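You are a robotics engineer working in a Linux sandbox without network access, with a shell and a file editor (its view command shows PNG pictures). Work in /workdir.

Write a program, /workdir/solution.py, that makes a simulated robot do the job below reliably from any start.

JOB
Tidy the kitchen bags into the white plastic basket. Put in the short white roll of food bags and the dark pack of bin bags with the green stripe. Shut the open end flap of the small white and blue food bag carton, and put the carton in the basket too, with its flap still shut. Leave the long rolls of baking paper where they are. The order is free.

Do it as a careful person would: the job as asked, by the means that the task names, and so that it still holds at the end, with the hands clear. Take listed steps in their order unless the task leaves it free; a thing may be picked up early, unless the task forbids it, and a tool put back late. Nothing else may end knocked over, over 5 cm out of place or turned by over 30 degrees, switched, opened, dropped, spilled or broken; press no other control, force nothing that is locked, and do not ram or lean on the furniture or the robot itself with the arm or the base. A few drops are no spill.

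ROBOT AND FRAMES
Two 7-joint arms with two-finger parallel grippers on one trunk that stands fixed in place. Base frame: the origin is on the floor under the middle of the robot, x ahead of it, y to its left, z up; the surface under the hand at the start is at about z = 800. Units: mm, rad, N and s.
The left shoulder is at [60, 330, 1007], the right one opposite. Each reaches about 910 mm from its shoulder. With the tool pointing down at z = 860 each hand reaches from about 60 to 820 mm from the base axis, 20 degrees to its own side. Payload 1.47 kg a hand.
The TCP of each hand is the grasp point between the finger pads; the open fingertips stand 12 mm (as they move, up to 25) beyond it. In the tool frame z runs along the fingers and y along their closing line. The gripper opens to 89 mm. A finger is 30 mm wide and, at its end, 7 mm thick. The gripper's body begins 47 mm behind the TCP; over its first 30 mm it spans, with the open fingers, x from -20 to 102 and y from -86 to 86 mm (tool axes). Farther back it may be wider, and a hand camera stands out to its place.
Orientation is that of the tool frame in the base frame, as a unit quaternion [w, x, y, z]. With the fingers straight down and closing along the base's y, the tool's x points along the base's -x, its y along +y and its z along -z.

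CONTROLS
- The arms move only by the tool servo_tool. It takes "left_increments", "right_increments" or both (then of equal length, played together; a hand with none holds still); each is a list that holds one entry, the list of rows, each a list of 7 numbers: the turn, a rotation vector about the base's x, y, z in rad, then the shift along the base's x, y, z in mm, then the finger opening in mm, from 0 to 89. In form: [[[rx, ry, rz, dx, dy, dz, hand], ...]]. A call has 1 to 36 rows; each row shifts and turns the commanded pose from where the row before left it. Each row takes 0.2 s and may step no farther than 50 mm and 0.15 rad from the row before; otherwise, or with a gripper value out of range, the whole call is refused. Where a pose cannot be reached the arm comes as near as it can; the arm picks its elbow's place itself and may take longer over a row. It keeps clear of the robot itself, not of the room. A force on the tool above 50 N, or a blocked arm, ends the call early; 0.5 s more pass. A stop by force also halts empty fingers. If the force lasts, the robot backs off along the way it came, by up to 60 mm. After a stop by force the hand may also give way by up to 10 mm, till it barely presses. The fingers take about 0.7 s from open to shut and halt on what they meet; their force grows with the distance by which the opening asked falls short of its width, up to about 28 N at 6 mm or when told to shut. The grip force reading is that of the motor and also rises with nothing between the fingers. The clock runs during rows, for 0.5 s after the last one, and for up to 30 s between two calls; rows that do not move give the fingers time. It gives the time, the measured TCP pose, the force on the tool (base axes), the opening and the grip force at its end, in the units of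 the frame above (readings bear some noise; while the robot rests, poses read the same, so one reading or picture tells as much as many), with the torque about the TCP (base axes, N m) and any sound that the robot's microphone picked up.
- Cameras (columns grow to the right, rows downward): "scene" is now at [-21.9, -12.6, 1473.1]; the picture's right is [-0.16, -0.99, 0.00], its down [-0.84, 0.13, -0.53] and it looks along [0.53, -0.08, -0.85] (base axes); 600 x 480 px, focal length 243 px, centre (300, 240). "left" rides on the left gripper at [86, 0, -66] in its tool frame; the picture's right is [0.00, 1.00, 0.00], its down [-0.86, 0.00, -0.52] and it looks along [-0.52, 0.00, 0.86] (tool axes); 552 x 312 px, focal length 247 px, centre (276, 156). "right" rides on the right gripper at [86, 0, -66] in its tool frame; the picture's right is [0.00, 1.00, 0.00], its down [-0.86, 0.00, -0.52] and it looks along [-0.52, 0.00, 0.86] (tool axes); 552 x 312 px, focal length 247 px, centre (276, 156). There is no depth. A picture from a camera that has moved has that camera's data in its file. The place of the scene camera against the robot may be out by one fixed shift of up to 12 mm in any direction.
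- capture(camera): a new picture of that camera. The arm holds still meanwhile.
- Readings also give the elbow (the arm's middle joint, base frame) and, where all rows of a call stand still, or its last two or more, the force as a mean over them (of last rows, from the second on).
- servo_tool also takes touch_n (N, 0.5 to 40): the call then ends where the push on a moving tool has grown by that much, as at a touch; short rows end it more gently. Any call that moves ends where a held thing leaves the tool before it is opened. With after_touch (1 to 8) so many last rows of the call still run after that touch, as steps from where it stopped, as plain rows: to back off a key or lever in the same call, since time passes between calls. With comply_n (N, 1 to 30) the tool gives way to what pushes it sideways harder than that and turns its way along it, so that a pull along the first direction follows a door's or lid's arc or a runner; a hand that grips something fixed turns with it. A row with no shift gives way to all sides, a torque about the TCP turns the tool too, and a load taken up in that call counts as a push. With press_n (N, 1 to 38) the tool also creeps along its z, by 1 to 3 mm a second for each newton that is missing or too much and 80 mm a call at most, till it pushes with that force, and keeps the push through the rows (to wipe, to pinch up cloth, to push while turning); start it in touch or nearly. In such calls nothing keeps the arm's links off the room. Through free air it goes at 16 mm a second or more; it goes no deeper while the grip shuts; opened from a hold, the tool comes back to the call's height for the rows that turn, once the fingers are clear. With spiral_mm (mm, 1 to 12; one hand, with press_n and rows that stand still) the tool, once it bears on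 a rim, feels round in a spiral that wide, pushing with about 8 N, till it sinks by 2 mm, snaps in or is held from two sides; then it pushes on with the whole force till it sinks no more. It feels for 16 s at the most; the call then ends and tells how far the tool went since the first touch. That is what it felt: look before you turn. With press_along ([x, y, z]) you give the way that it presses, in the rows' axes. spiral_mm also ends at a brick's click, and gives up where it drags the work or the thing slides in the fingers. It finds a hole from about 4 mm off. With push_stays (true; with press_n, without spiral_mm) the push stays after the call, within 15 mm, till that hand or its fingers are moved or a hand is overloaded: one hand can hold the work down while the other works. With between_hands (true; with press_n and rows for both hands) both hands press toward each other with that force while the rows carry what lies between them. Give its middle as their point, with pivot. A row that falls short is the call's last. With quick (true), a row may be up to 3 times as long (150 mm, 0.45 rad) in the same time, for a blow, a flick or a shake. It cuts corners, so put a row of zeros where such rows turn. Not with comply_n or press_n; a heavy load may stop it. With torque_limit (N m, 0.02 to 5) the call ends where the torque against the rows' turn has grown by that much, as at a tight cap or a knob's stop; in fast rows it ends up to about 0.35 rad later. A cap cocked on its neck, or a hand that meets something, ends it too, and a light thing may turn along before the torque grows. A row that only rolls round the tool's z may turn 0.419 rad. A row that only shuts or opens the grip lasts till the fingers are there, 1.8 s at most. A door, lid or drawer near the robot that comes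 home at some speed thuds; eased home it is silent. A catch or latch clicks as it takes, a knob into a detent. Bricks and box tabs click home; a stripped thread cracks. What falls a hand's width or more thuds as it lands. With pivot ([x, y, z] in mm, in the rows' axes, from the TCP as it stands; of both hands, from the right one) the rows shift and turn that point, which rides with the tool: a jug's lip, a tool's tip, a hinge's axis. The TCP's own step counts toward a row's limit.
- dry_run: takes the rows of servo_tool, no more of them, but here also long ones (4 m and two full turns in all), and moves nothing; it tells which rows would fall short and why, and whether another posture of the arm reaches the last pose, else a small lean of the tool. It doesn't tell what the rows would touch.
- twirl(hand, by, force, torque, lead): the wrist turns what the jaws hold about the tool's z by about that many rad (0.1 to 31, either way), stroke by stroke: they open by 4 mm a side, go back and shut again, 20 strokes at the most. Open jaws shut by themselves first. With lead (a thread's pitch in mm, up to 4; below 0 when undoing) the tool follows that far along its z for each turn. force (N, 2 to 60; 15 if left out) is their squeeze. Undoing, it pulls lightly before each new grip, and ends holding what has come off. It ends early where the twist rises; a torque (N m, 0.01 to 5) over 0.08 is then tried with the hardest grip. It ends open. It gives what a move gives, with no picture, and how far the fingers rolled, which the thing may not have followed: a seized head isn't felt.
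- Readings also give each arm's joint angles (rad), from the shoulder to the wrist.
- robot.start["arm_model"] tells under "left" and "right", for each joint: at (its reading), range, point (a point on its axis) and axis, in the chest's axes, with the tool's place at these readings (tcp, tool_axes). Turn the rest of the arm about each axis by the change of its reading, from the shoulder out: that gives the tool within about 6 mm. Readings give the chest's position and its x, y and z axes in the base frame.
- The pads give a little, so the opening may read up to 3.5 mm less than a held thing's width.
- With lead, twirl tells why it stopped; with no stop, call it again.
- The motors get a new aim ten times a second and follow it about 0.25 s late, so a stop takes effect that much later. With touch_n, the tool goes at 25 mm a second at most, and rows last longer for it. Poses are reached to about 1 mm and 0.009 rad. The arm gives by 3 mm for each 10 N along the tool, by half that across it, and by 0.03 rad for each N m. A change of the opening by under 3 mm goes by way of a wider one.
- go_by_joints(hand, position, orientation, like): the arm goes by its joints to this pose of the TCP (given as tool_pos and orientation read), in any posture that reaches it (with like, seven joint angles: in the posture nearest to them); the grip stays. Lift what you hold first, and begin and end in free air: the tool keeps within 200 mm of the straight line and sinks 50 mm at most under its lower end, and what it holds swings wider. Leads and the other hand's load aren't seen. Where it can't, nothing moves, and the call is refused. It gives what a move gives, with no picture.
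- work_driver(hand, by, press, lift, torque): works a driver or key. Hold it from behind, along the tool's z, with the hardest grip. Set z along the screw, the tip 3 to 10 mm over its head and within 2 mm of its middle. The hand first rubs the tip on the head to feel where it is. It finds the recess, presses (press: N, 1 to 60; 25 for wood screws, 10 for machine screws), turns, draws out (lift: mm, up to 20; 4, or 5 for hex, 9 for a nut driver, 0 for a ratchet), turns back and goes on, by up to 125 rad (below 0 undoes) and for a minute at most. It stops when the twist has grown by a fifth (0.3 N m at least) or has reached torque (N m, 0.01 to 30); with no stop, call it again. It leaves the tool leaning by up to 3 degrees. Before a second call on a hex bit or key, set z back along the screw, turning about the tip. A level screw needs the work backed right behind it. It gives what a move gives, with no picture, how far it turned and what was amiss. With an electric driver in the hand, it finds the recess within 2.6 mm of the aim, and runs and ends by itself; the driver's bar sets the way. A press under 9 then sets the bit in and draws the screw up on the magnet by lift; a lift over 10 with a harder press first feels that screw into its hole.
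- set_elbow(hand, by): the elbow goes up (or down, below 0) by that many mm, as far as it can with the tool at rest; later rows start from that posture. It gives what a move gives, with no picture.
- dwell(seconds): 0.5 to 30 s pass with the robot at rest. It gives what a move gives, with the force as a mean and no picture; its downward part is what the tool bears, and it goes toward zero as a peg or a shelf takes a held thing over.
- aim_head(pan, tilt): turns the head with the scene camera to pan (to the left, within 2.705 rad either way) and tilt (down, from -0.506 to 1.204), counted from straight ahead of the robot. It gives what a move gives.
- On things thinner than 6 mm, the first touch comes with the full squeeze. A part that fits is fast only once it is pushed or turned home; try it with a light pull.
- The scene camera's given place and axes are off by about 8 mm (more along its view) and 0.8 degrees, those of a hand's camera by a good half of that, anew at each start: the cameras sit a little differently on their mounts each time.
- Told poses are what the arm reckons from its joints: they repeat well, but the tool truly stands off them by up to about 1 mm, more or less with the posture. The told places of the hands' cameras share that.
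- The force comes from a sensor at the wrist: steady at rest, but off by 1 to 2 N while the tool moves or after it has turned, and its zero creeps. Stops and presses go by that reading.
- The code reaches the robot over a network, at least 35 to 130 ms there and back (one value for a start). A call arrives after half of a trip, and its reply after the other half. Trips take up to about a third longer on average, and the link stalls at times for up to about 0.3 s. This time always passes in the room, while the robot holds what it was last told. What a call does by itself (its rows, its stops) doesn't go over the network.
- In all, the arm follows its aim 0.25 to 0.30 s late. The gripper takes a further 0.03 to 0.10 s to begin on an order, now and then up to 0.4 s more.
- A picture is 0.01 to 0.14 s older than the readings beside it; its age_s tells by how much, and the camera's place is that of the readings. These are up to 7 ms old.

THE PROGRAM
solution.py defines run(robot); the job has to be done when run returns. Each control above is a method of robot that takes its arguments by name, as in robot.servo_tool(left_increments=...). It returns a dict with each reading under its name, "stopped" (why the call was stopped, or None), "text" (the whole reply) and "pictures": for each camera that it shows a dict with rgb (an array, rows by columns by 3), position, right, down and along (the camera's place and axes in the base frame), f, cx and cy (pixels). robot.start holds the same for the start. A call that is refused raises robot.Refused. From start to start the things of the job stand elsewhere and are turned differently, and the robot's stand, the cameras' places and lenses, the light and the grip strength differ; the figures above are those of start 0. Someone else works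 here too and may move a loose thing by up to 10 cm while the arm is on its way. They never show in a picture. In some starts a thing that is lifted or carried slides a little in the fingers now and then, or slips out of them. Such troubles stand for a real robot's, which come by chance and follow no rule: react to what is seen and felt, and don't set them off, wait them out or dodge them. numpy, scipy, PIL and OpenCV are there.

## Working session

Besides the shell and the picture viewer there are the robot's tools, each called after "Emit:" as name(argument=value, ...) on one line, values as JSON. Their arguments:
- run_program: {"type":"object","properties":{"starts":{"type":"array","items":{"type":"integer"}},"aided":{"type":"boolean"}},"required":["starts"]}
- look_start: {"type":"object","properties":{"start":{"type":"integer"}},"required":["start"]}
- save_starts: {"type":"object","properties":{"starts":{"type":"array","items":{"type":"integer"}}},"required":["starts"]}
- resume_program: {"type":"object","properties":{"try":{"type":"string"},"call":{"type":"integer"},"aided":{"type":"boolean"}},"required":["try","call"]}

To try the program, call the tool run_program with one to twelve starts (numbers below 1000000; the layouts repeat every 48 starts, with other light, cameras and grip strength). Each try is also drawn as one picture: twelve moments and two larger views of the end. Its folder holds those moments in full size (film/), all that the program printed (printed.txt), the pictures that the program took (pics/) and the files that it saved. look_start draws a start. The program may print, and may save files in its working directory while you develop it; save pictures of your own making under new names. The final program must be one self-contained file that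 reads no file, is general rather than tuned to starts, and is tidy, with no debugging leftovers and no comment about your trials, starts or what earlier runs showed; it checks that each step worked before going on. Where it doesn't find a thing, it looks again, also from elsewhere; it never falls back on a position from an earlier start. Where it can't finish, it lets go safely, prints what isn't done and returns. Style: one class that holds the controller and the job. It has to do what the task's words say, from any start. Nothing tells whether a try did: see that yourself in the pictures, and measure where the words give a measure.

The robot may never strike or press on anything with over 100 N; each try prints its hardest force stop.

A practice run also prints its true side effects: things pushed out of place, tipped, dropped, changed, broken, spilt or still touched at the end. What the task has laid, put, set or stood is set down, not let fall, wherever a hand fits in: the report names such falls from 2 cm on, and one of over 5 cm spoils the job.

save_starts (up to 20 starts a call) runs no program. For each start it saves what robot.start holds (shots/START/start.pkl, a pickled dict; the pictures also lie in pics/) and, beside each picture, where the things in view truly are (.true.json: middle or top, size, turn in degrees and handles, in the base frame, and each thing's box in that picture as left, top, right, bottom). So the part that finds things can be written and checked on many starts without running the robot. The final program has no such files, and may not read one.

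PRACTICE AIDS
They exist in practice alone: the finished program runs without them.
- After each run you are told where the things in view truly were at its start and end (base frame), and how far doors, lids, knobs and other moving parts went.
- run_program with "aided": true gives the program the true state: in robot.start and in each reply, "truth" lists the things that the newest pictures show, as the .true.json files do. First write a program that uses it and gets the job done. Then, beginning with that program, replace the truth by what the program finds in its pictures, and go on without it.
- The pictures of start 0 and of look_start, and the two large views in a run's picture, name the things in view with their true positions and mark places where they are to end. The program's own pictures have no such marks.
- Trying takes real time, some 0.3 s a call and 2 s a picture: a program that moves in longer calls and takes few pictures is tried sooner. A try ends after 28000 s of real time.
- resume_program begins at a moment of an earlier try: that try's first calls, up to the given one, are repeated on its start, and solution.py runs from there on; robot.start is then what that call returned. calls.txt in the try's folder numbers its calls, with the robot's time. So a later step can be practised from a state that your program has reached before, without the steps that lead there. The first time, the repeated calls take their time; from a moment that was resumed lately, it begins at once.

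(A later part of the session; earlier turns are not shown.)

```bash
cd /workdir; cat src/a_head.py src/b_kin.py
```

```text
"""Tidy the kitchen bags into the basket and shut the carton's flap on the way.

Things are found by fitting their known outlines to the pictures.  Grips, places in the basket and
arm postures are picked from candidates that are checked against a model of the hand and the arms.
Units are mm, rad and N; a pose is a 4 x 4 matrix in the base frame.
"""
from itertools import product
from types import SimpleNamespace as Record

import cv2
import numpy as np
from scipy.ndimage import distance_transform_edt, map_coordinates
from scipy.spatial.distance import cdist
from scipy.spatial.transform import Rotation

X, Y, Z = np.eye(3)
HANDS = ("left", "right")
SIDE = {"left": 1, "right": -1}
OTHER = {"left": "right", "right": "left"}

COUNTER = 800.0
ROLL, PACK, CARTON, BASKET, PAPER = "food bag roll", "bin bag pack", "carton", "basket", "baking paper"
SIZE = {ROLL: (158, 40, 40), PACK: (188, 52, 52), CARTON: (184, 64, 53),
        BASKET: (385, 275, 115), PAPER: (360, 51, 51)}
ITEMS = (ROLL, PACK, CARTON)
ROUND = (ROLL, PACK, PAPER)
FLAP_OPEN = 99                                               # degrees, as the flap rests untouched
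BASKET_FLOOR = COUNTER + 4
BASKET_RIM = COUNTER + SIZE[BASKET][2]
CARRY_HEIGHT = BASKET_RIM + 35                               # of the lowest point of the hand and its load
BASKET_INSIDE = np.array([[150.0, 98.0], [174.0, 119.0]])    # half sizes at the floor and at the rim


def unit(v):
    return np.asarray(v, float) / np.linalg.norm(v)


def wrap(angle, period=2 * np.pi):
    return (angle + period / 2) % period - period / 2


def shift(x=0.0, y=0.0, z=0.0):
    pose = np.eye(4)
    pose[:3, 3] = x, y, z
    return pose


def turn(axis, angle):
    x, y, z = axis
    k = np.array([[0, -z, y], [z, 0, -x], [-y, x, 0]])
    pose = np.eye(4)
    pose[:3, :3] += np.sin(angle) * k + (1 - np.cos(angle)) * (k @ k)
    return pose


def frame(point, z_axis, x_hint):
    """The pose at a point with the given z axis and its x axis nearest to the hint."""
    z = unit(z_axis)
    x = unit(x_hint - z * (z @ x_hint))
    pose = shift(*point)
    pose[:3, :3] = np.column_stack([x, np.cross(z, x), z])
    return pose


def apply(pose, points):
    """Points carried by a pose, or by each of a stack of poses."""
    return points @ np.swapaxes(pose[..., :3, :3], -1, -2) + pose[..., None, :3, 3]


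def gap(a, b):
    """The rotation vector and the shift that take pose a to pose b."""
    return Rotation.from_matrix(b[:3, :3] @ a[:3, :3].T).as_rotvec(), b[:3, 3] - a[:3, 3]


def heading(v):
    return np.arctan2(v[1], v[0])


def level(angle):
    return np.array([np.cos(angle), np.sin(angle), 0.0])


def grid(*ranges):
    return np.array(list(product(*ranges)), float)


def shortfall(room, wanted, scale):
    """A cost that grows where there is less room than wanted."""
    return (np.maximum(wanted - room, 0) / scale) ** 2


def corners(size):
    return grid((-0.5, 0.5), (-0.5, 0.5), (-0.5, 0.5)) * size


# Where a thing may lie in the basket, across it or along it, in the frame of its floor.
SLOTS = np.array([shift(x) @ turn(Z, np.pi / 2) for x in range(-120, 121, 8)]
                 + [shift(x, y) for x in range(-42, 43, 21) for y in range(-72, 73, 6)])
FLOOR_MAP = (156, 104)      # half sizes of the maps of the basket's floor, whose cells are 2 mm wide


class Tidier:
    """The controller and the job."""

    def __init__(self, robot):
        self.robot = robot
        self.state = dict(robot.start)
        self.models = {hand: self.read_arm_model(hand) for hand in HANDS}
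        self.opening = {hand: 89.0 for hand in HANDS}
        self.lens = {hand: self.read_lens(hand) for hand in HANDS}
        self.parked = {hand: self.arm_points(hand, self.inverse(hand, self.perch(hand))) for hand in HANDS}
        self.held = None                # the thing in a hand, with its pose in the tool frame
        self.flap = "open"              # "pushed" after a stroke, "shut" once its tab was heard to click
        self.things = {}                # what lies on the counter, by name
        self.first_places = {}          # where each thing was first seen
        self.basket_sure = False        # whether the basket is known to stand where it was last seen
        self.slips = 0                  # how often the thing now being tidied has left the fingers
        self.misses = []                # where a closer look did not find a thing
        self.brought_nearer = set()
        self.contents = {}              # the things in the basket, each as laid on its floor if it was
        self.floor_looks = []           # the basket's floor when empty and after each thing came in
        self.floor_room = None          # over that floor, the distance from its contents

    # ---------------------------------------------------------------- the robot's shape

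    def read_arm_model(self, hand):
        model = self.robot.start["arm_model"][hand]
        chest = shift(*self.state["chest position"])
        chest[:3, :3] = np.array(self.state["chest axes"]).T
        tool = shift(*model["tcp"])
        tool[:3, :3] = Rotation.from_matrix(np.array(model["tool_axes"]).T).as_matrix()
        return Record(at=np.array(model["at"]), limits=np.array(model["range"]), tool=chest @ tool,
                      points=apply(chest, np.array(model["point"])),
                      axes=np.array([chest[:3, :3] @ unit(axis) for axis in model["axis"]]))

    def read_lens(self, hand):
        """The pose of a hand's camera in its tool frame."""
        picture = self.robot.start["pictures"][hand]
        return Record(pose=np.linalg.inv(self.tool(hand)) @ frame(picture["position"], picture["along"], picture["right"]))

    def tool(self, hand):
        w, x, y, z = self.state[hand + "_orientation"]
        pose = shift(*self.state[hand + "_tool_pos"])
        pose[:3, :3] = Rotation.from_quat([x, y, z, w]).as_matrix()
        return pose

    def joints(self, hand):
        return np.array(self.state[hand + "_joint angles"], float)

    def width(self, hand):
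        return self.state[hand + "_grip_width"]

    def shoulder(self, hand):
        return self.models[hand].points[0]

    def forward(self, hand, joints):
        """The tool's pose at these joint angles, with a point on each joint's axis and the axes."""
        model = self.models[hand]
        pose, points, axes = np.eye(4), [], []
        for point, axis, angle in zip(model.points, model.axes, joints - model.at):
            points.append(pose[:3, :3] @ point + pose[:3, 3])
            axes.append(pose[:3, :3] @ axis)
            step = turn(axis, angle)
            step[:3, 3] = point - step[:3, :3] @ point
            pose = pose @ step
        return pose @ model.tool, np.array(points), np.array(axes)

    def arm_chain(self, hand, joints):
        """A line through the arm's links, from the foot of its column to the flange."""
        tool, points, axes = self.forward(hand, joints)
        upper, fore = unit(points[2] - points[1]), unit(points[4] - points[3])
        out_upper, out_fore = axes[1] * SIDE[hand], axes[3] * SIDE[hand]
        back = [tool[:3, 3] - tool[:3, 2] * length for length in (262, 190)]
        return np.vstack([points[0] - Z * 230, points[0] - Z * 90, points[1] - out_upper * 40, points[1] + out_upper * 55,
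                          points[1] + upper * 150, points[3] - out_fore * 15, points[3] + out_fore * 85,
                          points[3] + out_fore * 85 + fore * 150, points[3] + fore * 200, points[4], *back])

    @staticmethod
    def finger_tip(opening):
        """How far the fingertips stand beyond the TCP."""
        return np.interp(opening, (0, 40, 50, 72, 89), (26, 26, 25, 20, 13))

    def hand_parts(self, opening):
        """Corner points of the hand's convex parts in the tool frame: fingers, links, body, camera."""
        tip, pad = self.finger_tip(opening), opening / 2
        knuckle = [np.interp(opening, (0, 50, 72, 89), values) for values in ((51, 74, 82, 87), (-37, -50, -59, -67))]
        parts = []
        for side in (-1, 1):
            finger = [(pad, tip), (pad + 7, tip), (pad + 13, tip - 9), (pad + 14, tip - 42), (pad, tip - 42)]
            link = [(pad + 14, tip - 42), (pad, tip - 42), knuckle, (50, -85)]
            for half, profile in ((15, finger), (11, link)):
                parts.append(np.array([(x, side * y, z) for x in (-half, half) for y, z in profile], float))
        parts.append(np.vstack([grid((-23, 23), (-52, 52), (-47,)), grid((-37, 37), (-45, 45), (-160,))]))
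        parts.append(grid((-56, -30), (-18, 18), (-120, -80)))
        return parts

    def hand_points(self, opening):
        """Points over the whole hand with its camera and the wrist, in the tool frame."""
        camera = np.vstack([grid((72, 110), (-14, 14), (-98, -62)), [[55, 0, -108]]])
        wrist = np.array([[*level(k * np.pi / 4)[:2] * 48, z] for k in range(8) for z in (-170, -230)])
        parts = self.hand_parts(opening)
        middles = [(part[:, None] + part[None]).reshape(-1, 3) / 2 for part in parts[4:]]
        sides = [(part + np.roll(part, 1, 0))[1:] / 2 for part in parts[:4]]
        return np.unique(np.vstack(parts + middles + sides + [camera, wrist]), axis=0)

    def inverse(self, hand, pose, seed=None):
        """Joint angles for a pose with the elbow straight up and room to spare in each joint, or None."""
        model = self.models[hand]
        if self.stretch(hand, pose) > 660:
            return None
        if seed is None:
            joints = np.array([0, 0.2, 0, 1.6, 0, 1.4, 0])
            joints[0] = heading(pose[:3, 3] - 200 * pose[:3, 2] - self.shoulder(hand)) * model.axes[0, 2]
            tool, _, axes = self.forward(hand, joints)
            twist = tool[:3, :3].T @ pose[:3, :3]
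            joints[6] = np.arctan2(twist[1, 0] - twist[0, 1], twist[0, 0] + twist[1, 1]) * np.sign(axes[6] @ tool[:3, 2])
        else:
            joints = np.array(seed, float)
        free = [0, 1, 3, 4, 5, 6]
        for _ in range(25):
            tool, points, axes = self.forward(hand, joints)
            twist, offset = gap(tool, pose)
            error = np.append(offset / 300, twist)
            if np.linalg.norm(error) < 1e-3:
                joints[6] = wrap(joints[6]) if seed is None else joints[6]
                inside = (joints > model.limits[:, 0] + 0.12) & (joints < model.limits[:, 1] - 0.12)
                return joints if inside.all() and joints[3] > 0.72 and joints[5] > 0.1 and abs(joints[4]) < 2.2 else None
            slopes = np.vstack([np.cross(axes, tool[:3, 3] - points).T / 300, axes.T])[:, free]
            step = slopes.T @ np.linalg.solve(slopes @ slopes.T + 1e-4 * np.eye(6), error)
            joints[free] += step * min(1.0, 0.5 / np.abs(step).max())
        return None

    def stretch(self, hand, poses):
        """About how far the wrist is from the shoulder at a pose or a stack of poses; 640 is the end."""
        axis = poses[..., :3, 2]
        wrist = poses[..., :3, 3] - 247 * axis - self.shoulder(hand)
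        forearm = wrist / np.linalg.norm(wrist, axis=-1, keepdims=True) - 0.2 * Z
        sideways = forearm - axis * np.sum(forearm * axis, -1, keepdims=True)
        return np.linalg.norm(wrist - 76 * sideways / (np.linalg.norm(sideways, axis=-1, keepdims=True) + 1e-6), axis=-1)

    def strain(self, hand, poses):
        """A cost for poses near the outer or the inner end of the arm's reach."""
        stretch = self.stretch(hand, poses)
        return shortfall(642 - stretch, 35, 25) + shortfall(stretch - 110, 70, 50) + 1e3 * (stretch > 640)

    def follows(self, hand, poses):
        """Whether the arm can go through these poses one after the other, clear of the other arm when parked."""
        joints = None
        for pose in poses:
            joints = self.inverse(hand, pose, joints)
            if joints is None or cdist(self.arm_points(hand, joints), self.parked[OTHER[hand]]).min() < 135:
                return False
        return True

    def arm_points(self, hand, joints):
        """Points inside an arm and its hand, each about 60 mm from the surface."""
        chain = np.vstack([self.arm_chain(hand, joints), apply(self.forward(hand, joints)[0], np.array([[25, 0, -70.0]]))])
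        return np.vstack([np.linspace(a, b, 3) for a, b in zip(chain, chain[1:])])
```

```bash
cd /workdir; cat src/d_plan.py
```

```text
    # ---------------------------------------------------------------- planning

    @staticmethod
    def distance_to(thing, points):
        """The distance of points from the upright block that a thing takes up, flap included; below 0 inside."""
        local = (points - thing.pose[:3, 3]) @ thing.pose[:3, :3]
        flap = 0 if thing.hinge is None else 26
        out = np.stack([np.abs(local[..., 0] - flap) - flap, np.abs(local[..., 1]), local[..., 2]], -1) - thing.size / 2
        return np.linalg.norm(np.maximum(out, 0), axis=-1) + np.minimum(out.max(-1), 0)

    def room(self, points, but=()):
        """The least distance of a set of points (or of each set) from the known things and the arms' columns."""
        distances = [self.distance_to(thing, points) for name, thing in self.things.items() if name not in but]
        for hand in HANDS:
            distances.append(np.linalg.norm((points - self.shoulder(hand))[..., :2], axis=-1) - 80)
        return np.min(distances, axis=(0, -1))

    @staticmethod
    def shut(thing):
        """A thing as it is once its flap is shut."""
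        return Record(**{**vars(thing), "hinge": None})

    def body_points(self, thing):
        """Points over a thing's surface, in its own frame."""
        half = thing.size / 2
        if thing.name in ROUND:
            section = [level(k * np.pi / 4)[:2] * half[1] for k in range(8)]
        else:
            section = grid((-1, 0, 1), (-1, 0, 1)) * half[1:]
        points = np.array([[x, *yz] for x in np.linspace(-half[0], half[0], 7) for yz in section])
        if thing.hinge is None:
            return points
        return np.vstack([points, self.flap_points(thing, (0.5, 1), (-0.5, 0.5))])

    def raised(self, hand, pose, load=None):
        """A pose at carrying height over a given one, leaning outward as far as the reach calls for."""
        points = self.hand_points(60) if load is None else np.vstack([self.hand_points(60), load])
        outward = level(heading(pose[:3, 3] - self.shoulder(hand)))
        for lean in np.radians((0, 6, 12, 18, 25, 32, -8, -16)):
            over = frame(pose[:3, 3], pose[:3, 2], pose[:3, 0])
            over[:3, :3] = turn(np.cross(outward, Z), lean)[:3, :3] @ pose[:3, :3]
            over[2, 3] += max(CARRY_HEIGHT - apply(over, points)[:, 2].min(), 0)
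            if self.stretch(hand, over) < 630 and self.follows(hand, [pose, over]):
                return over
        return None

    def floor(self):
        """The frame of the basket's floor."""
        pose = self.things[BASKET].pose
        return pose @ shift(z=BASKET_FLOOR - pose[2, 3])

    def slot_costs(self, hand, thing, offset):
        """Costs and tool poses for laying a held thing in each slot, for each way to turn and tilt it."""
        body, tool = self.body_points(self.shut(thing)), np.linalg.inv(offset)
        fingers = self.hand_points(thing.size[1] + 8)
        fingers = apply(tool, np.vstack([fingers, fingers[fingers[:, 2] > -75] - Z * 25]))
        rolls = (0, 8, -8, 15, -15, 22, -22) + ((30, -30, 37, -37) if thing.name in ROUND else ())
        costs, poses = [], []
        for flip, roll in product((0, np.pi), rolls):
            lie = turn(Z, flip) @ turn(X, np.radians(roll))
            lie[2, 3] = -apply(lie, body)[:, 2].min()
            heights = apply(lie, fingers)[:, 2]
            cost = (roll / (28 if thing.name in ROUND else 16)) ** 2 + shortfall(heights.min(), 0, 8)
            for points, from_walls, from_contents in ((body, 11, 12), (fingers[heights < SIZE[BASKET][2] + 10], 15, 8)):
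                points = apply(SLOTS @ lie, points)
                walls = self.room_in_basket(points)
                cost += shortfall(walls, from_walls, 5) + 1e3 * (walls < 2)
                cost += np.minimum(shortfall(self.room_from_contents(points), from_contents, 7), 14)
            poses.append(self.floor() @ SLOTS @ lie @ tool)
            costs.append(cost + self.strain(hand, shift(z=40) @ poses[-1]))
        return np.array(costs), np.array(poses)

    def later_costs(self, name):
        """For each slot that a thing may take, the least cost of then laying in the things still to come."""
        later = [other for other in ITEMS if other != name and other not in self.contents]
        halves = {each: np.abs(SLOTS[:, :2, :2]) @ SIZE[each][:2] / 2 for each in ITEMS}
        apart = np.abs(SLOTS[:, None, :2, 3] - SLOTS[:, :2, 3])

        def crowding(a, b):
            return np.minimum(shortfall((apart - halves[a][:, None] - halves[b]).max(-1), 24, 8), 20)

        costs = []
        for other in later:
            thing = self.make_thing(other, 0, 0, 0)
            offsets = [np.linalg.inv(shift(z=32 - thing.size[2] / 2) @ turn(Y, np.pi + pitch)) for pitch in (0, 0.25, 0.5)]
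            alone = np.min([self.slot_costs(self.basket_hand(), thing, offset)[0] for offset in offsets], axis=(0, 1))
            costs.append(np.minimum(alone, 40) + crowding(name, other))
        if len(later) == 2:
            return (costs[0][:, :, None] + costs[1][:, None] + crowding(*later)).min((1, 2))
        return costs[0].min(1) if later else 0.0

    def places_in_basket(self, hand, thing, offset, later_costs):
        """Costs and tool poses for setting a held thing down in the basket, cheapest first."""
        costs, poses = self.slot_costs(hand, thing, offset)
        costs = (costs + later_costs - np.min(later_costs)).ravel()
        order = np.argsort(costs)[:np.sum(costs < 1e3)]
        return costs[order], poses.reshape(-1, 4, 4)[order]

    def room_from_contents(self, points):
        """The least distance of each set of points from the things in the basket, in the frame of its floor."""
        if self.floor_room is None:
            return np.inf
        column, row = (np.clip((points[..., k] + half) / 2, 0, half).astype(int) for k, half in enumerate(FLOOR_MAP))
        return np.maximum(self.floor_room[row, column], points[..., 2] - SIZE[PACK][2]).min(-1)

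    @staticmethod
    def room_in_basket(points):
        """The least distance of each set of points from the basket's walls and rim, in the frame of its floor."""
        height = points[..., 2:] / (BASKET_RIM - BASKET_FLOOR)
        inside = BASKET_INSIDE[0] + np.minimum(height, 1) * (BASKET_INSIDE[1] - BASKET_INSIDE[0]) - np.abs(points[..., :2])
        inside = np.minimum(inside.min(-1), (inside.sum(-1) - 14) / np.sqrt(2))     # its corners are rounded
        return np.maximum(inside, points[..., 2] + BASKET_FLOOR - BASKET_RIM).min(-1)

    def first_way_down(self, hand, thing, offset, costs, poses):
        """The cheapest of the sorted poses that the arm can come down to: cost, pose, and the pose over it."""
        load = apply(offset, self.body_points(thing))
        failed = []
        for cost, pose in zip(costs, poses):
            if sum(np.abs(pose[:3, :3] - other[:3, :3]).max() < 0.01 for other in failed) > 2:
                continue
            over = self.raised(hand, shift(z=40) @ pose, load) if self.follows(hand, [pose]) else None
            if over is not None:
                return cost, pose, over
            failed.append(pose)
            if len(failed) > 40:
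                break
        return np.inf, None, None

    def grips(self, hand, thing):
        """The grips across a lying thing that leave room for the hand, cheapest first."""
        found = []
        width = thing.size[1]
        shut = self.hand_points(width)
        rolls = (0, 10, -10, 20, -20) if thing.name in ROUND else (0,)
        alongs = (0, 15, -15, 35, -35) + ((55, -55) if thing.name == CARTON else ())
        for opening in (min(width + 36, 89), width + 18):
            fingers = self.hand_points(opening)
            both = np.vstack([fingers, shut])
            for flip, pitch, roll in product((0, np.pi), (0, 10, -10, 20, -20, 30, -30, 40, -40, 50), rolls):
                rolled = thing.pose @ turn(X, np.radians(roll))
                lean = turn(Z, flip) @ turn(Y, np.pi + np.radians(pitch))
                low = apply(rolled @ lean, both)[:, 2].min() - (thing.pose[2, 3] - thing.size[2] / 2)
                rise = ((14 if thing.name == CARTON else 5) - low) / rolled[2, 2]
                if -apply(lean, shut)[:, 2].min() - rise < (8 if thing.name in ROUND else -8):
                    continue
                for along in alongs:
                    relative = shift(along * np.cos(flip), 0, rise) @ lean
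                    pose = rolled @ relative
                    room = self.room(apply(pose, np.vstack([fingers, fingers - Z * 30])))
                    cost = ((pitch / 30) ** 2 + (roll / 20) ** 2 + (along / 28) ** 2 + shortfall(room, 18, 8)
                            + 0.5 * (pose[2, 0] < -0.1) + 0.7 * (flip != 0 and thing.hinge is not None)
                            + self.strain(hand, shift(z=40) @ pose))
                    if room > 3 and cost < 1e3:
                        found.append(Record(hand=hand, cost=cost, opening=opening, roll=np.radians(roll), pose=pose,
                                            offset=np.linalg.inv(relative), kind=(pitch, along)))
        return sorted(found, key=lambda grip: grip.cost)

    def workable(self, grip):
        poses = [grip.pose, grip.pose @ shift(z=-55), shift(z=40) @ grip.pose]
        return self.follows(grip.hand, poses) and self.raised(grip.hand, poses[2]) is not None

    def choose_grip(self, thing):
        """The best grip that can take a thing to the basket; else the best to bring it nearer; else None."""
        options = []
        for hand in HANDS:
            grips = self.grips(hand, thing)
            nearer = next((grip for grip in grips[:40] if self.workable(grip)), None)
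            if nearer is None:
                continue
            detour = 40 if thing.name in self.brought_nearer else 10
            options.append((nearer.cost + detour, len(options), False, nearer))
            if hand != self.basket_hand():
                continue
            later_costs, tried = self.later_costs(thing.name), set()
            for grip in grips:
                if grip.cost > 6 or grip.cost + 0.7 > min(options)[0] or len(tried) > 11:
                    break
                if grip.kind not in tried and self.workable(grip):
                    tried.add(grip.kind)
                    ways = self.places_in_basket(hand, thing, grip.offset, later_costs)
                    cost = grip.cost + self.first_way_down(hand, self.shut(thing), grip.offset, *ways)[0]
                    if thing.hinge is not None:
                        cost += min(way[0] for way in self.flap_ways(thing, grip.offset))
                    options.append((cost, len(options), True, grip))
        if not options:
            return None
        _, _, direct, grip = min(options)
        grip.direct = direct
        return grip

    def basket_hand(self):
        basket = self.things[BASKET].pose[:3, 3]
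        return min(HANDS, key=lambda hand: np.linalg.norm(basket - self.shoulder(hand)))

    def work_spots(self, reach):
        """Points round the middle of the places where things lay, so surely over the counter, and their costs."""
        steps = grid(np.arange(-reach, reach + 1, 30), np.arange(-reach, reach + 1, 30), (0,))
        steps = steps[np.linalg.norm(steps, axis=1) <= reach]
        middle = np.mean(list(self.first_places.values()), axis=0) * [1, 1, 0]
        return middle + steps, (np.linalg.norm(steps, axis=1) / 110) ** 2

    def places_on_counter(self, hand, thing, offset):
        """Costs and tool poses for setting a held thing down within easy reach of the basket's hand."""
        spots, spot_costs = self.work_spots(210)
        distance = np.linalg.norm((spots - self.shoulder(self.basket_hand()))[:, :2], axis=1)
        spot_costs += shortfall(-distance, -600, 40) + shortfall(distance, 330, 40)
        tool = np.linalg.inv(offset)
        points = np.vstack([self.body_points(thing), apply(tool, self.hand_points(89))[::2]])
        costs, poses = [], []
        for yaw in np.arange(12) * np.pi / 6:
            lie = np.repeat((shift(z=COUNTER + thing.size[2] / 2) @ turn(Z, yaw))[None], len(spots), 0)
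            lie[:, :3, 3] += spots
            room = self.room(apply(lie, points), but=[thing.name])
            costs.append(spot_costs + shortfall(room, 70, 25) + 1e3 * (room < 15) + self.strain(hand, lie @ tool))
            poses.append(lie @ tool)
        costs, poses = np.concatenate(costs), np.vstack(poses)
        order = np.argsort(costs)[:np.sum(costs < 1e3)]
        return costs[order], poses[order]

    def choose_draw(self, thing):
        """A way to draw a carton nearer with the fingertips on its top: hand, pose at the touch, shift."""
        options = []
        top = thing.pose[:3, 3] + Z * thing.size[2] / 2
        body = apply(thing.pose, self.body_points(thing))
        for hand, lean in product(HANDS, np.radians((25, 33, 40, 46, 52))):
            outward = level(heading(top - self.shoulder(hand)))
            pose = frame(top, outward * np.sin(lean) - Z * np.cos(lean), outward) @ shift(15, 0, -self.finger_tip(30))
            for swerve, length in product(np.radians((0, 15, -15, 30, -30, 45, -45)), (80, 120, 160, 200)):
                way = -length * level(heading(outward) + swerve)
                room = self.room(body + way * np.linspace(0.2, 1, 6)[:, None, None], but=[thing.name]).min()
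                left = min(np.linalg.norm((top + way - self.shoulder(h))[:2]) for h in HANDS)
                cost = (shortfall(room, 45, 15) + shortfall(-left, -650, 40) + swerve ** 2 + lean + length / 400
                        + self.strain(hand, pose))
                options.append((cost, len(options), hand, pose, way))
        for cost, _, hand, pose, way in sorted(options)[:60]:
            if cost < 1e3 and self.follows(hand, [shift(z=25) @ pose, pose, shift(*way) @ pose]):
                return hand, pose, way
        return None

    def flap_stroke(self, carton, pose, lean, twist):
        """Poses for shut fingertips that fold the flap of a carton at a pose: from beside it, over it, down and home."""
        out, hinge = pose[:3, 0], pose[:3, :3] @ carton.hinge
        fold = pose[:3, 3] + (out * carton.size[0] + hinge * (np.abs(carton.hinge) @ carton.size)) / 2
        inset, high = (-5, 72) if carton.flap > 120 else (27, 50)
        tips = [fold + out * a + hinge * b for a, b in ((95, high), (inset, high), (inset, 28), (29, 18), (29, -34), (-16, -34))]
        axis = -out * np.cos(lean) - hinge * np.sin(lean)
        return [frame(tip, axis, -hinge) @ turn(Z, twist) @ shift(z=-self.finger_tip(0)) for tip in tips]

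    def flap_ways(self, carton, offset):
        """The ways for the free hand to meet a held carton's flap: cost, lean, twist, how far it reaches below."""
        holding, pushing = apply(np.linalg.inv(offset), self.hand_points(carton.size[1])), self.hand_points(0)
        for lean, twist in product(np.radians((45, 25, 0)), np.radians((0, 90, -90, 180))):
            swept = np.vstack(apply(np.array(self.flap_stroke(carton, np.eye(4), lean, twist)), pushing))
            apart = cdist(swept, holding).min()
            cost = shortfall(apart, 30, 10) + 1e3 * (apart < 12) + 0.2 * abs(twist) + 2 * (0.8 - lean)
            yield cost, lean, twist, -swept[:, 2].min()

    def choose_flap_stroke(self, holder, carton, offset):
        """Where to hold the carton, and the lean and twist of the other hand that shuts its flap."""
        pusher = OTHER[holder]
        spots, spot_costs = self.work_spots(180)
        tool = np.linalg.inv(offset)
        options = []
        for way_cost, lean, twist, below in self.flap_ways(carton, offset):
            stroke = self.flap_stroke(carton, np.eye(4), lean, twist)
            height = max(CARRY_HEIGHT + carton.size[2] / 2, BASKET_RIM + 20 + below)
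            for yaw in np.arange(18) * np.pi / 9:
                at = np.repeat((shift(z=height) @ turn(Z, yaw))[None], len(spots), 0)
                at[:, :3, 3] += spots
                toward = self.shoulder(pusher) - spots
                cost = (spot_costs + (wrap(np.arctan2(toward[:, 1], toward[:, 0]) - yaw) / 0.7) ** 2
                        + self.strain(holder, at @ tool) + self.strain(pusher, at @ stroke[-1]) + way_cost)
                options += [(cost[k], len(options) + n, at[k], lean, twist) for n, k in enumerate(np.argsort(cost)[:3])]
        for cost, _, at, lean, twist in sorted(options)[:150]:
            stroke = self.flap_stroke(carton, at, lean, twist)
            if cost < 1e3 and self.follows(holder, [at @ tool]) and self.follows(pusher, stroke):
                arms = [self.arm_points(h, self.inverse(h, p))[:-3] for h, p in ((holder, at @ tool), (pusher, stroke[-1]))]
                if cdist(*arms).min() > 160:
                    return at @ tool, lean, twist
        raise RuntimeError("no way to reach the flap")

    def view_cost(self, hand, thing, poses):
        """A cost for hand poses by how much of a thing the hand's camera misses, and how far and aslant it sees it."""
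        points = apply(thing.pose, np.vstack([corners(thing.size + [50, 30, 0]), self.body_points(thing)[::-3] * 1.1]))
        lens = self.lens[hand]
        rays = apply(np.linalg.inv(poses @ lens.pose), points)
        across, down = (rays[..., k] / np.maximum(rays[..., 2], 1) for k in (0, 1))
        missed = (np.abs(across) > 1.05) | (np.abs(down) > 0.58) | ((down > 0.15) & (np.abs(across) > 0.3))
        sight = thing.pose[:3, 3] - (poses @ lens.pose)[:, :3, 3]
        distance = np.linalg.norm(sight, axis=1)
        return 8 * missed.mean(1) + distance / 250 + 4 * (1 + sight[:, 2] / distance) + self.strain(hand, poses)

    def first_reachable(self, hand, poses, costs):
        points = self.hand_points(89)
        for k in np.argsort(costs)[:60]:
            if costs[k] < 1e3 and self.room(apply(poses[k], points)) > 25 and self.follows(hand, [poses[k]]):
                return poses[k]
        raise RuntimeError("no pose to look from")

    def view_from_above(self, hand, thing, elsewhere=False):
        """A hand pose on the way from the shoulder to a thing that shows all of it; if asked, not the present one."""
        sight = (thing.pose[:3, 3] - self.shoulder(hand)) * [1, 1, 0]
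        distance, outward = np.linalg.norm(sight), unit(sight)
        heights = (1060, 1120, 1180) if thing.name == BASKET else (1000, 1050, 1100)
        poses = np.array([
            frame(self.shoulder(hand) * [1, 1, 0] + outward * max(distance - back, 250) + Z * height,
                  outward * np.sin(lean) - Z * np.cos(lean), outward) @ turn(Z, twist)
            for back, height, lean, twist in product((0, 50, 100, 150, 200, 260), heights, np.radians((0, 15, 30, 42)),
                                                     np.radians(np.arange(-150, 151, 30)))])
        moves = np.linalg.norm(((poses - self.tool(hand)) @ self.lens[hand].pose)[:, :3, 3], axis=1)
        return self.first_reachable(hand, poses, self.view_cost(hand, thing, poses) + elsewhere * shortfall(moves, 100, 30))

    def view_before_grip(self, grip, thing):
        """A pose a little back from a grip that shows the thing between the open fingers."""
        outward = level(heading(grip.pose[:3, 3] - self.shoulder(grip.hand)))
        poses, costs = [], []
        for aside, back, lean in product((-25, 0, 25, 50), (120, 160, 200), (0, 0.15, 0.3, 0.45)):
            pose = grip.pose.copy()
            pose[:3, :3] = turn(np.cross(outward, Z), lean)[:3, :3] @ pose[:3, :3]
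            pose = pose @ shift(aside, 0, -back)
            pose[2, 3] += max(CARRY_HEIGHT - 10 - apply(pose, self.hand_points(89))[:, 2].min(), 0)
            poses.append(pose)
            costs.append(lean + abs(aside) / 200 + 1e3 * (not self.follows(grip.hand, [grip.pose, pose])))
        poses = np.array(poses)
        return self.first_reachable(grip.hand, poses, costs + self.view_cost(grip.hand, thing, poses))
```

```bash
cd /workdir; cat src/e_job.py
```

```text
    # ---------------------------------------------------------------- moving

    def call(self, control, **arguments):
        """Use a control and keep its readings; raises where a held thing has left the fingers."""
        reply = getattr(self.robot, control)(**arguments)
        self.state.update(reply)
        if "click" in str(reply.get("heard", "")):
            self.flap = "shut"
        if self.held and not self.grips_something(self.held.hand):
            if control != "dwell":
                self.call("dwell", seconds=1.0)
            else:
                name, self.held = self.held.thing.name, None
                self.slips += 1
                raise RuntimeError(f"the {name} slipped from the fingers")
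        return reply

    def grips_something(self, hand):
        return self.width(hand) > 25 and self.state[hand + "_gripper_force"] > 2.0

    def look(self, camera):
        return self.make_view(camera, self.call("capture", camera=camera)["pictures"][camera])

    def slide(self, hand, *poses, step=30.0, **options):
        """Take the tool along straight lines through poses; returns why it stopped early, or None."""
        rows, last = [], self.tool(hand)
        for pose in poses:
            twist, offset = gap(last, pose)
            count = int(np.ceil(max(np.linalg.norm(offset) / step, np.linalg.norm(twist) / 0.1, 1)))
            rows += [[*(twist / count).tolist(), *(offset / count).tolist(), float(self.opening[hand])]] * count
            last = pose
        for first in range(0, len(rows), 36):
            stopped = self.call("servo_tool", **{hand + "_increments": [rows[first:first + 36]]}, **options)["stopped"]
            if stopped:
                return stopped
        return None

    def go(self, hand, *poses, step=30.0):
        """Slide through free air, and check that the tool got there."""
        stopped = self.slide(hand, *poses, step=step)
        twist, offset = gap(self.tool(hand), poses[-1])
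        if stopped or np.linalg.norm(offset) > 12 or np.linalg.norm(twist) > 0.08:
            raise RuntimeError(f"the {hand} hand fell short: {stopped or 'out of reach'}")

    def set_opening(self, hand, opening):
        self.opening[hand] = opening
        self.slide(hand, self.tool(hand))

    def travel(self, hand, pose):
        """Go to a pose by the joints, so that the elbow stays up and the wrist keeps clear of its ends.

        Beside the robot the arm swings only while it is drawn in, since the room there is not known.
        """
        goal = self.inverse(hand, pose)
        if goal is None:
            raise RuntimeError(f"the {hand} hand cannot reach a pose")
        stops = [self.joints(hand), goal]
        arms = [(end[:2, 3] - self.shoulder(hand)[:2]) * [1, SIDE[hand]] for end in (self.tool(hand), pose)]
        (near, far), k = sorted(arms, key=np.linalg.norm), int(np.linalg.norm(arms[1]) < np.linalg.norm(arms[0]))
        if heading(near) > max(heading(far), 0) + 0.5 and np.linalg.norm(far) > 400:
            swung = stops[k].copy()
            swung[0] -= (heading(near) - max(heading(far), 0)) * SIDE[hand] * self.models[hand].axes[0, 2]
            swung[6] = (stops[0][6] + goal[6]) / 2
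            stops.insert(1, swung)
        for joints in [each for leg in zip(stops, stops[1:]) for each in self.route(hand, *leg)]:
            self.swing(hand, joints)

    def swing(self, hand, joints):
        """Go to a posture by the joints; where the robot refuses that, servo the tool along the same way."""
        pose = self.forward(hand, joints)[0]
        x, y, z, w = Rotation.from_matrix(pose[:3, :3]).as_quat().tolist()
        try:
            stopped = self.call("go_by_joints", hand=hand, position=pose[:3, 3].tolist(), orientation=[w, x, y, z],
                                like=joints.tolist())["stopped"]
        except self.robot.Refused:
            self.go(hand, *(self.forward(hand, each)[0] for each in np.linspace(self.joints(hand), joints, 9)[1:]))
            return
        if stopped:
            raise RuntimeError(f"the {hand} arm was stopped: {stopped}")

    def route(self, hand, start, goal, depth=2):
        """Postures up to a goal, with more in between where the hand would sag or swing out wide."""
        points = self.hand_points(89)
        if self.held and self.held.hand == hand:
            points = np.vstack([points, apply(self.held.offset, self.body_points(self.held.thing))])
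        tools = np.array([self.forward(hand, joints)[0] for joints in np.linspace(start, goal, 9)])
        lowest = apply(tools, points)[..., 2].min(1)
        sag = min(lowest[0], lowest[-1], CARRY_HEIGHT) - lowest.min()
        shoulder = self.shoulder(hand)
        chord = (tools[0, :3, 3] + tools[-1, :3, 3]) / 2
        radius, wanted = (np.linalg.norm((point - shoulder)[:2]) for point in (tools[4, :3, 3], chord))
        wanted = max(wanted, 380)
        if depth == 0 or (sag < 8 and radius < wanted + 35):
            return [goal]
        middle = tools[4].copy()
        middle[:2, 3] = shoulder[:2] + (middle[:2, 3] - shoulder[:2]) * min(wanted / radius, 1)
        middle[2, 3] += max(sag, 0) + 5
        between = self.inverse(hand, middle, (start + goal) / 2)
        if between is None:
            return [goal]
        return self.route(hand, start, between, depth - 1) + self.route(hand, between, goal, depth - 1)

    def rise(self, hand):
        """Bring the hand and its load up to carrying height."""
        pose = self.tool(hand)
        load = apply(self.held.offset, self.body_points(self.held.thing)) if self.held and self.held.hand == hand else None
        points = self.hand_points(60) if load is None else np.vstack([self.hand_points(60), load])
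        missing = CARRY_HEIGHT - apply(pose, points)[:, 2].min()
        if missing > 15:
            first = shift(z=min(missing, 40)) @ pose
            over = self.raised(hand, first, load)
            self.slide(hand, first, shift(z=missing) @ pose if over is None else over)

    def perch(self, hand, azimuth=65, gaze=-55):
        """A high pose near the shoulder; the angles, in degrees outward, turn the arm and the camera's gaze."""
        azimuth, gaze = np.radians([azimuth, gaze]) * SIDE[hand]
        return frame(self.shoulder(hand) * [1, 1, 0] + level(azimuth) * 270 + Z * 1200, -Z, -level(gaze))

    def park(self, hand):
        if np.linalg.norm(np.append(*gap(self.tool(hand), self.perch(hand))) * [99, 99, 99, 1, 1, 1]) > 10:
            self.rise(hand)
            self.travel(hand, self.perch(hand))

    # ---------------------------------------------------------------- looking for things

    def views(self):
        """Pictures of the counter from more and more places."""
        for hand in HANDS:
            self.park(hand)
        yield [self.look(camera) for camera in ("scene", *HANDS)]
        for azimuth, gaze in ((65, 20), (10, -25), (75, 100), (-35, -70)):
            for hand in HANDS:
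                self.travel(hand, self.perch(hand, azimuth, gaze))
                view = self.look(hand)
                self.park(hand)
                yield [view]

    def sighting(self, fits, least):
        """The best of some (view, fit) pairs; a fit counts for more where another view bears it out."""
        fits = [(view, thing) for view, thing in fits if thing.score > 0.6 and thing.seen > 0.4
                and all(self.distance_to(other, thing.pose[:3, 3]) > 5 for other in self.things.values())]
        best = None
        for view, thing in fits:
            middle = thing.pose[:3, 3]
            support = max((self.merit(other) for elsewhere, other in fits
                           if elsewhere is not view and np.linalg.norm(other.pose[:3, 3] - middle) < 60), default=0.0)
            in_vain = sum(name == thing.name and np.linalg.norm(middle - place) < 50 for name, place in self.misses)
            weight = (thing.score * min(thing.seen + 0.25, 1) + 0.3 * support - 0.1 * in_vain
                      + 0.1 * (0.8 - np.linalg.norm(middle - view.position) / 1000))
            if weight > least:
                best, least = thing, weight
        return best

    def search(self, wanted):
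        """Look over the counter till a thing is found, and note all others on the way."""
        fits = {name: [] for name in (BASKET, PAPER, CARTON, ROLL, PACK) if name not in self.contents}
        for views in self.views():
            for name in [name for name in fits if name not in self.things]:
                fits[name] += [(view, thing) for view in views for thing in self.detect(view, name)]
                self.note(self.sighting(fits[name], 0.85))
            if wanted in self.things:
                return
        self.note(self.sighting(fits[wanted], 0.6))
        if wanted not in self.things:
            raise RuntimeError(f"the {wanted} could not be found")

    def note(self, thing):
        if thing is not None:
            self.things[thing.name] = thing
            self.first_places.setdefault(thing.name, thing.pose[:3, 3])

    def look_closely(self, hand, name):
        """Fit a thing anew in the hand's camera, near where it was last seen; returns it and the view."""
        before = self.things[name]
        for again in (False, True):
            if again:
                self.travel(hand, self.view_from_above(hand, before, elsewhere=True))
            view = self.look(hand)
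            fits = [self.fit(view, name, *before.pose[:2, 3], heading(before.pose[:, 0]), close=True)]
            if fits[0].score < 0.9 or name == PACK:
                fits += self.detect(view, name, before.pose[:3, 3])
            thing = max(fits, key=self.merit)
            if thing.score > (0.58 if again else 0.66) and thing.seen > 0.4:
                if thing.hinge is None and thing.pose[:3, 0] @ before.pose[:3, 0] < 0:
                    thing.pose = thing.pose @ turn(Z, np.pi)
                self.things[name] = thing
                return thing, view
        self.misses.append((name, self.things.pop(name).pose[:3, 3]))
        raise RuntimeError(f"the {name} is not where it was seen")

    def look_into_basket(self):
        """Measure where the basket stands, and return the look of its floor."""
        hand = self.basket_hand()
        self.park(OTHER[hand])
        for _ in range(3):
            before = self.things[BASKET]
            self.travel(hand, self.view_from_above(hand, before))
            basket, view = self.look_closely(hand, BASKET)
            if basket.seen > 0.7 and np.linalg.norm(gap(before.pose, basket.pose)[1]) < 50:
                break
        self.basket_sure = True
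        return self.floor_look(view)

    def check_arrival(self, name, laid=None):
        """Count a thing as in the basket if its floor looks changed where the thing was laid, or else more covered."""
        look = self.look_into_basket()
        empty, last = self.floor_looks[0], self.floor_looks[-1]
        covered = self.changes(look, empty)
        cells = self.changes(look, last).sum() if laid else covered.sum() - self.changes(last, empty).sum()
        if 4 * cells > 0.3 * SIZE[name][0] * SIZE[name][1]:
            self.contents[name] = laid
            self.floor_looks.append(look)
            rows, columns = np.indices(covered.shape)
            points = 2.0 * np.stack([columns, rows, 0 * rows], -1) - [*FLOOR_MAP, 0]
            for thing in filter(None, self.contents.values()):
                covered |= self.distance_to(thing, points) < 0
            self.floor_room = 2 * (distance_transform_edt(~covered) - distance_transform_edt(covered))

    # ---------------------------------------------------------------- the steps of the job

    def pick_up(self, name):
        """Grip a thing and lift it; returns whether this grip can take it to the basket."""
        grip, doubted = None, False
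        for _ in range(8):
            thing = self.things[name]
            if grip is None:
                grip, doubted = self.choose_grip(thing), False
            if grip is None:
                self.draw_nearer(name)
                continue
            hand = grip.hand
            self.park(OTHER[hand])
            self.travel(hand, self.view_before_grip(grip, thing))
            seen, _ = self.look_closely(hand, name)
            twist, offset = gap(thing.pose, seen.pose)
            grip.pose = seen.pose @ np.linalg.inv(thing.pose) @ grip.pose
            same = np.array_equal(seen.hinge, thing.hinge) and np.array_equal(seen.size, thing.size)
            if not same or np.linalg.norm(offset) > 30 or np.linalg.norm(twist) > 0.12 or not self.workable(grip):
                grip = None
                continue
            if np.linalg.norm(gap(self.tool(hand), grip.pose)[0]) > 0.5:
                self.travel(hand, self.raised(hand, shift(z=40) @ grip.pose))
            self.opening[hand] = grip.opening
            self.go(hand, grip.pose @ shift(z=-55))
            if doubted or self.lies_below(hand, seen):
                self.take(seen, grip)
                return grip.direct
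            doubted = True
            self.opening[hand] = 89.0
            self.rise(hand)
        raise RuntimeError(f"no grip on the {name}")

    def lies_below(self, hand, thing):
        """Whether a last picture, from just over a thing, still shows it where it was measured."""
        view = self.look(hand)
        if thing.name == PACK:
            seen = self.fit_pack(view, *thing.pose[:2, 3], heading(thing.pose[:, 0]))
        else:
            seen = self.fit_outline(view, Record(**vars(thing)))
        twist, offset = gap(np.eye(4), np.linalg.inv(thing.pose) @ seen.pose)
        return seen.score > 0.5 and abs(offset[0]) < 25 and abs(offset[1]) < 7 and abs(twist[2]) < 0.12

    def take(self, thing, grip):
        hand = grip.hand
        if self.slide(hand, grip.pose, step=10, touch_n=6):
            self.go(hand, grip.pose @ shift(z=-55))
            raise RuntimeError(f"the fingers met something on the way down to the {thing.name}")
        # The carton dents under a hard grip: it is felt for at both its widths, and squeezed by a few mm only.
        for opening in np.subtract(SIZE[CARTON][1:], 3.5) if thing.name == CARTON else [0.0]:
            self.set_opening(hand, opening)
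            if self.grips_something(hand):
                break
        if not self.grips_something(hand) or not thing.size[1] - 14 < self.width(hand) < thing.size[1] + 13:
            self.let_go(hand, grip.opening)
            raise RuntimeError(f"the fingers did not close round the {thing.name}")
        self.held = Record(hand=hand, view=self.look(hand), tool=self.tool(hand), width=self.width(hand),
                           thing=self.things.pop(thing.name), gripped=grip.offset, offset=grip.offset)
        self.rise(hand)

    def check_hold(self):
        """Measure anew how the held thing sits in the fingers; returns by how much it has swung."""
        swing, self.held.offset = self.slippage(self.held, self.look(self.held.hand))
        return abs(swing)

    def let_go(self, hand, opening):
        """Open the fingers, draw them back along their length and rise."""
        self.held = None
        self.set_opening(hand, opening)
        self.slide(hand, self.tool(hand) @ shift(z=-35), step=18)
        self.rise(hand)
        self.set_opening(hand, 89.0)

    def draw_nearer(self, name):
        """Slide a thing that no grip can reach toward the robot, with the fingertips on its top."""
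        choice = self.choose_draw(self.things[name])
        if choice is None:
            raise RuntimeError(f"the {name} is out of reach")
        hand = choice[0]
        self.park(OTHER[hand])
        self.travel(hand, self.view_before_grip(Record(hand=hand, pose=choice[1]), self.things[name]))
        thing, _ = self.look_closely(hand, name)
        choice = self.choose_draw(thing)
        if choice is None or choice[0] != hand or self.choose_grip(thing) is not None:
            return
        _, pose, way = choice
        self.opening[hand] = 30.0
        self.go(hand, shift(z=25) @ pose)
        if self.slide(hand, shift(z=-10) @ pose, step=5, touch_n=2.5):
            settle = [self.tool(hand)] * 5 + [shift(*way / 30) @ self.tool(hand)]
            self.slide(hand, *settle, shift(*way) @ self.tool(hand), step=10, press_n=4, press_along=[0, 0, -1])
            thing.pose = shift(*way) @ thing.pose
        self.rise(hand)
        self.set_opening(hand, 89.0)

    def shut_flap(self):
        """Fold the held carton's flap with the other hand's fingertips till its tab clicks home."""
        holder, carton = self.held.hand, self.held.thing
        pusher = OTHER[holder]
        pose, lean, twist = self.choose_flap_stroke(holder, carton, self.held.offset)
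        self.travel(holder, pose)
        self.set_opening(pusher, 0.0)
        for first in (True, False):
            if self.check_hold() > 0.3:
                break
            beside, *over, past, home = self.flap_stroke(carton, self.tool(holder) @ self.held.offset, lean, twist)
            if first:
                self.travel(pusher, beside)
            self.flap = "pushed"
            self.go(pusher, over[0])
            if not self.slide(pusher, *over[1:], past, step=10, touch_n=4):
                self.slide(pusher, home, step=5, touch_n=3)
            self.go(pusher, shift(*gap(home, past)[1] * 2) @ self.tool(pusher), beside)
            if self.flap == "shut":
                carton.hinge = None
                break
        self.park(pusher)
        self.set_opening(pusher, 89.0)

    def set_down(self, pose, over):
        """Lower the held thing toward a tool pose till it bears; returns the height left, or None if it never did."""
        hand = self.held.hand
        self.travel(hand, over)
        if not self.slide(hand, shift(z=40) @ pose, step=10, touch_n=4):
            if not self.slide(hand, shift(z=-15) @ pose, step=5, touch_n=2.5):
                return None
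        return self.tool(hand)[2, 3] - pose[2, 3]

    def put_on_counter(self):
        """Lay the held thing where the basket's hand can take it well."""
        hand, thing, gripped = self.held.hand, self.held.thing, self.held.gripped
        swing = self.check_hold()
        self.rise(hand)
        _, pose, over = self.first_way_down(hand, thing, self.held.offset, *self.places_on_counter(hand, thing, gripped))
        if pose is None:
            raise RuntimeError(f"no free place for the {thing.name}")
        height = self.set_down(pose, over)
        if height is None:
            raise RuntimeError(f"the {thing.name} met no counter")
        if height > 18 and max(swing, self.check_hold()) > 0.15:
            self.lay_flat(pose, height)
        lie = self.tool(hand) @ gripped
        self.things[thing.name] = self.make_thing(thing.name, *lie[:2, 3], heading(lie[:, 0]),
                                                  thing.size[1] < thing.size[2], thing.hinge, thing.flap)
        self.brought_nearer.add(thing.name)
        self.let_go(hand, min(thing.size[1] + 20, 89))

    def lay_flat(self, pose, height):
        """Draw a thing that has swung in the fingers away from the end it stands on, pressing it down lightly."""
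        hand, thing = self.held.hand, self.held.thing
        hanging, lying = (apply(pose @ offset, corners(thing.size * [1, 0, 1])) for offset in (self.held.offset, self.held.gripped))
        way = (hanging - lying)[np.argmin(hanging[:, 2])] * [1, 1, 0]
        rows = max(height / 3, 6)
        self.slide(hand, shift(*way) @ self.tool(hand), step=np.linalg.norm(way) / rows + 0.01, press_n=6, press_along=[0, 0, -1])
        self.slide(hand, shift(z=pose[2, 3] - self.tool(hand)[2, 3]) @ self.tool(hand), step=5, touch_n=3)

    def put_in_basket(self):
        """Set the held thing down in the basket; returns it as it lies in the frame of the floor."""
        hand, thing, offset = self.held.hand, self.held.thing, self.held.offset
        places = self.places_in_basket(hand, thing, offset, self.later_costs(thing.name))
        _, pose, over = self.first_way_down(hand, thing, offset, *places)
        if pose is None:
            raise RuntimeError(f"no place in the basket for the {thing.name}")
        height = self.set_down(pose, over)
        if height is None or height > 60 or (height > 18 and self.check_hold() > 0.2):
            self.basket_sure = False
            raise RuntimeError(f"the {thing.name} did not come to rest in the basket")
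        lie = np.linalg.inv(self.floor()) @ self.tool(hand) @ offset
        thing.pose = shift(*lie[:2, 3]) @ turn(Z, heading(lie[:, 0]))
        self.let_go(hand, self.held.width + 11)
        return thing

    def clear_hands(self):
        """Lay down what is held, and have both hands open and up."""
        for hand in HANDS:
            self.rise(hand)
        if self.held:
            self.park(OTHER[self.held.hand])
            self.put_on_counter()
        for hand in HANDS:
            if self.opening[hand] != 89:
                self.set_opening(hand, 89.0)

    def tidy(self, name):
        """One go at bringing a thing into the basket."""
        self.clear_hands()
        if BASKET not in self.things:
            self.basket_sure = False
            self.search(BASKET)
        if not self.basket_sure:
            look = self.look_into_basket()
            self.floor_looks = self.floor_looks or [look]
        if name not in self.things and name in self.first_places:
            self.check_arrival(name)
            if name in self.contents:
                return
        if name not in self.things:
            self.search(name)
        direct = self.pick_up(name)
        if direct and self.held.thing.hinge is not None:
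            self.shut_flap()
        if direct and self.held.thing.hinge is None:
            self.check_arrival(name, self.put_in_basket())
        else:
            self.put_on_counter()

    def attempt(self, step, *arguments):
        """Run a step; returns whether it went without a setback."""
        try:
            step(*arguments)
        except (RuntimeError, self.robot.Refused) as setback:
            print(f"Setback: {setback}.")
            return False
        return True

    def give_up_hold(self):
        """Lower what is held straight down till it bears, and let go."""
        hand = self.held.hand
        self.slide(hand, shift(z=COUNTER - self.tool(hand)[2, 3]) @ self.tool(hand), step=10, touch_n=3)
        self.let_go(hand, self.held.width + 11)

    def run(self):
        for name in ITEMS * 2:
            self.slips = 0
            for goes in range(12):
                if name in self.contents or goes - self.slips > 3:
                    break
                self.attempt(self.tidy, name)
        if not self.attempt(self.clear_hands) and self.held:
            self.attempt(self.give_up_hold)
        for hand in HANDS:
            self.attempt(self.park, hand)
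        for name in ITEMS:
            if name not in self.contents:
                print(f"Not done: the {name} is not in the basket.")
        if self.flap != "shut" and CARTON not in self.contents:
            print("Not done: the carton's flap is not shut.")


def run(robot):
    Tidier(robot).run()
```

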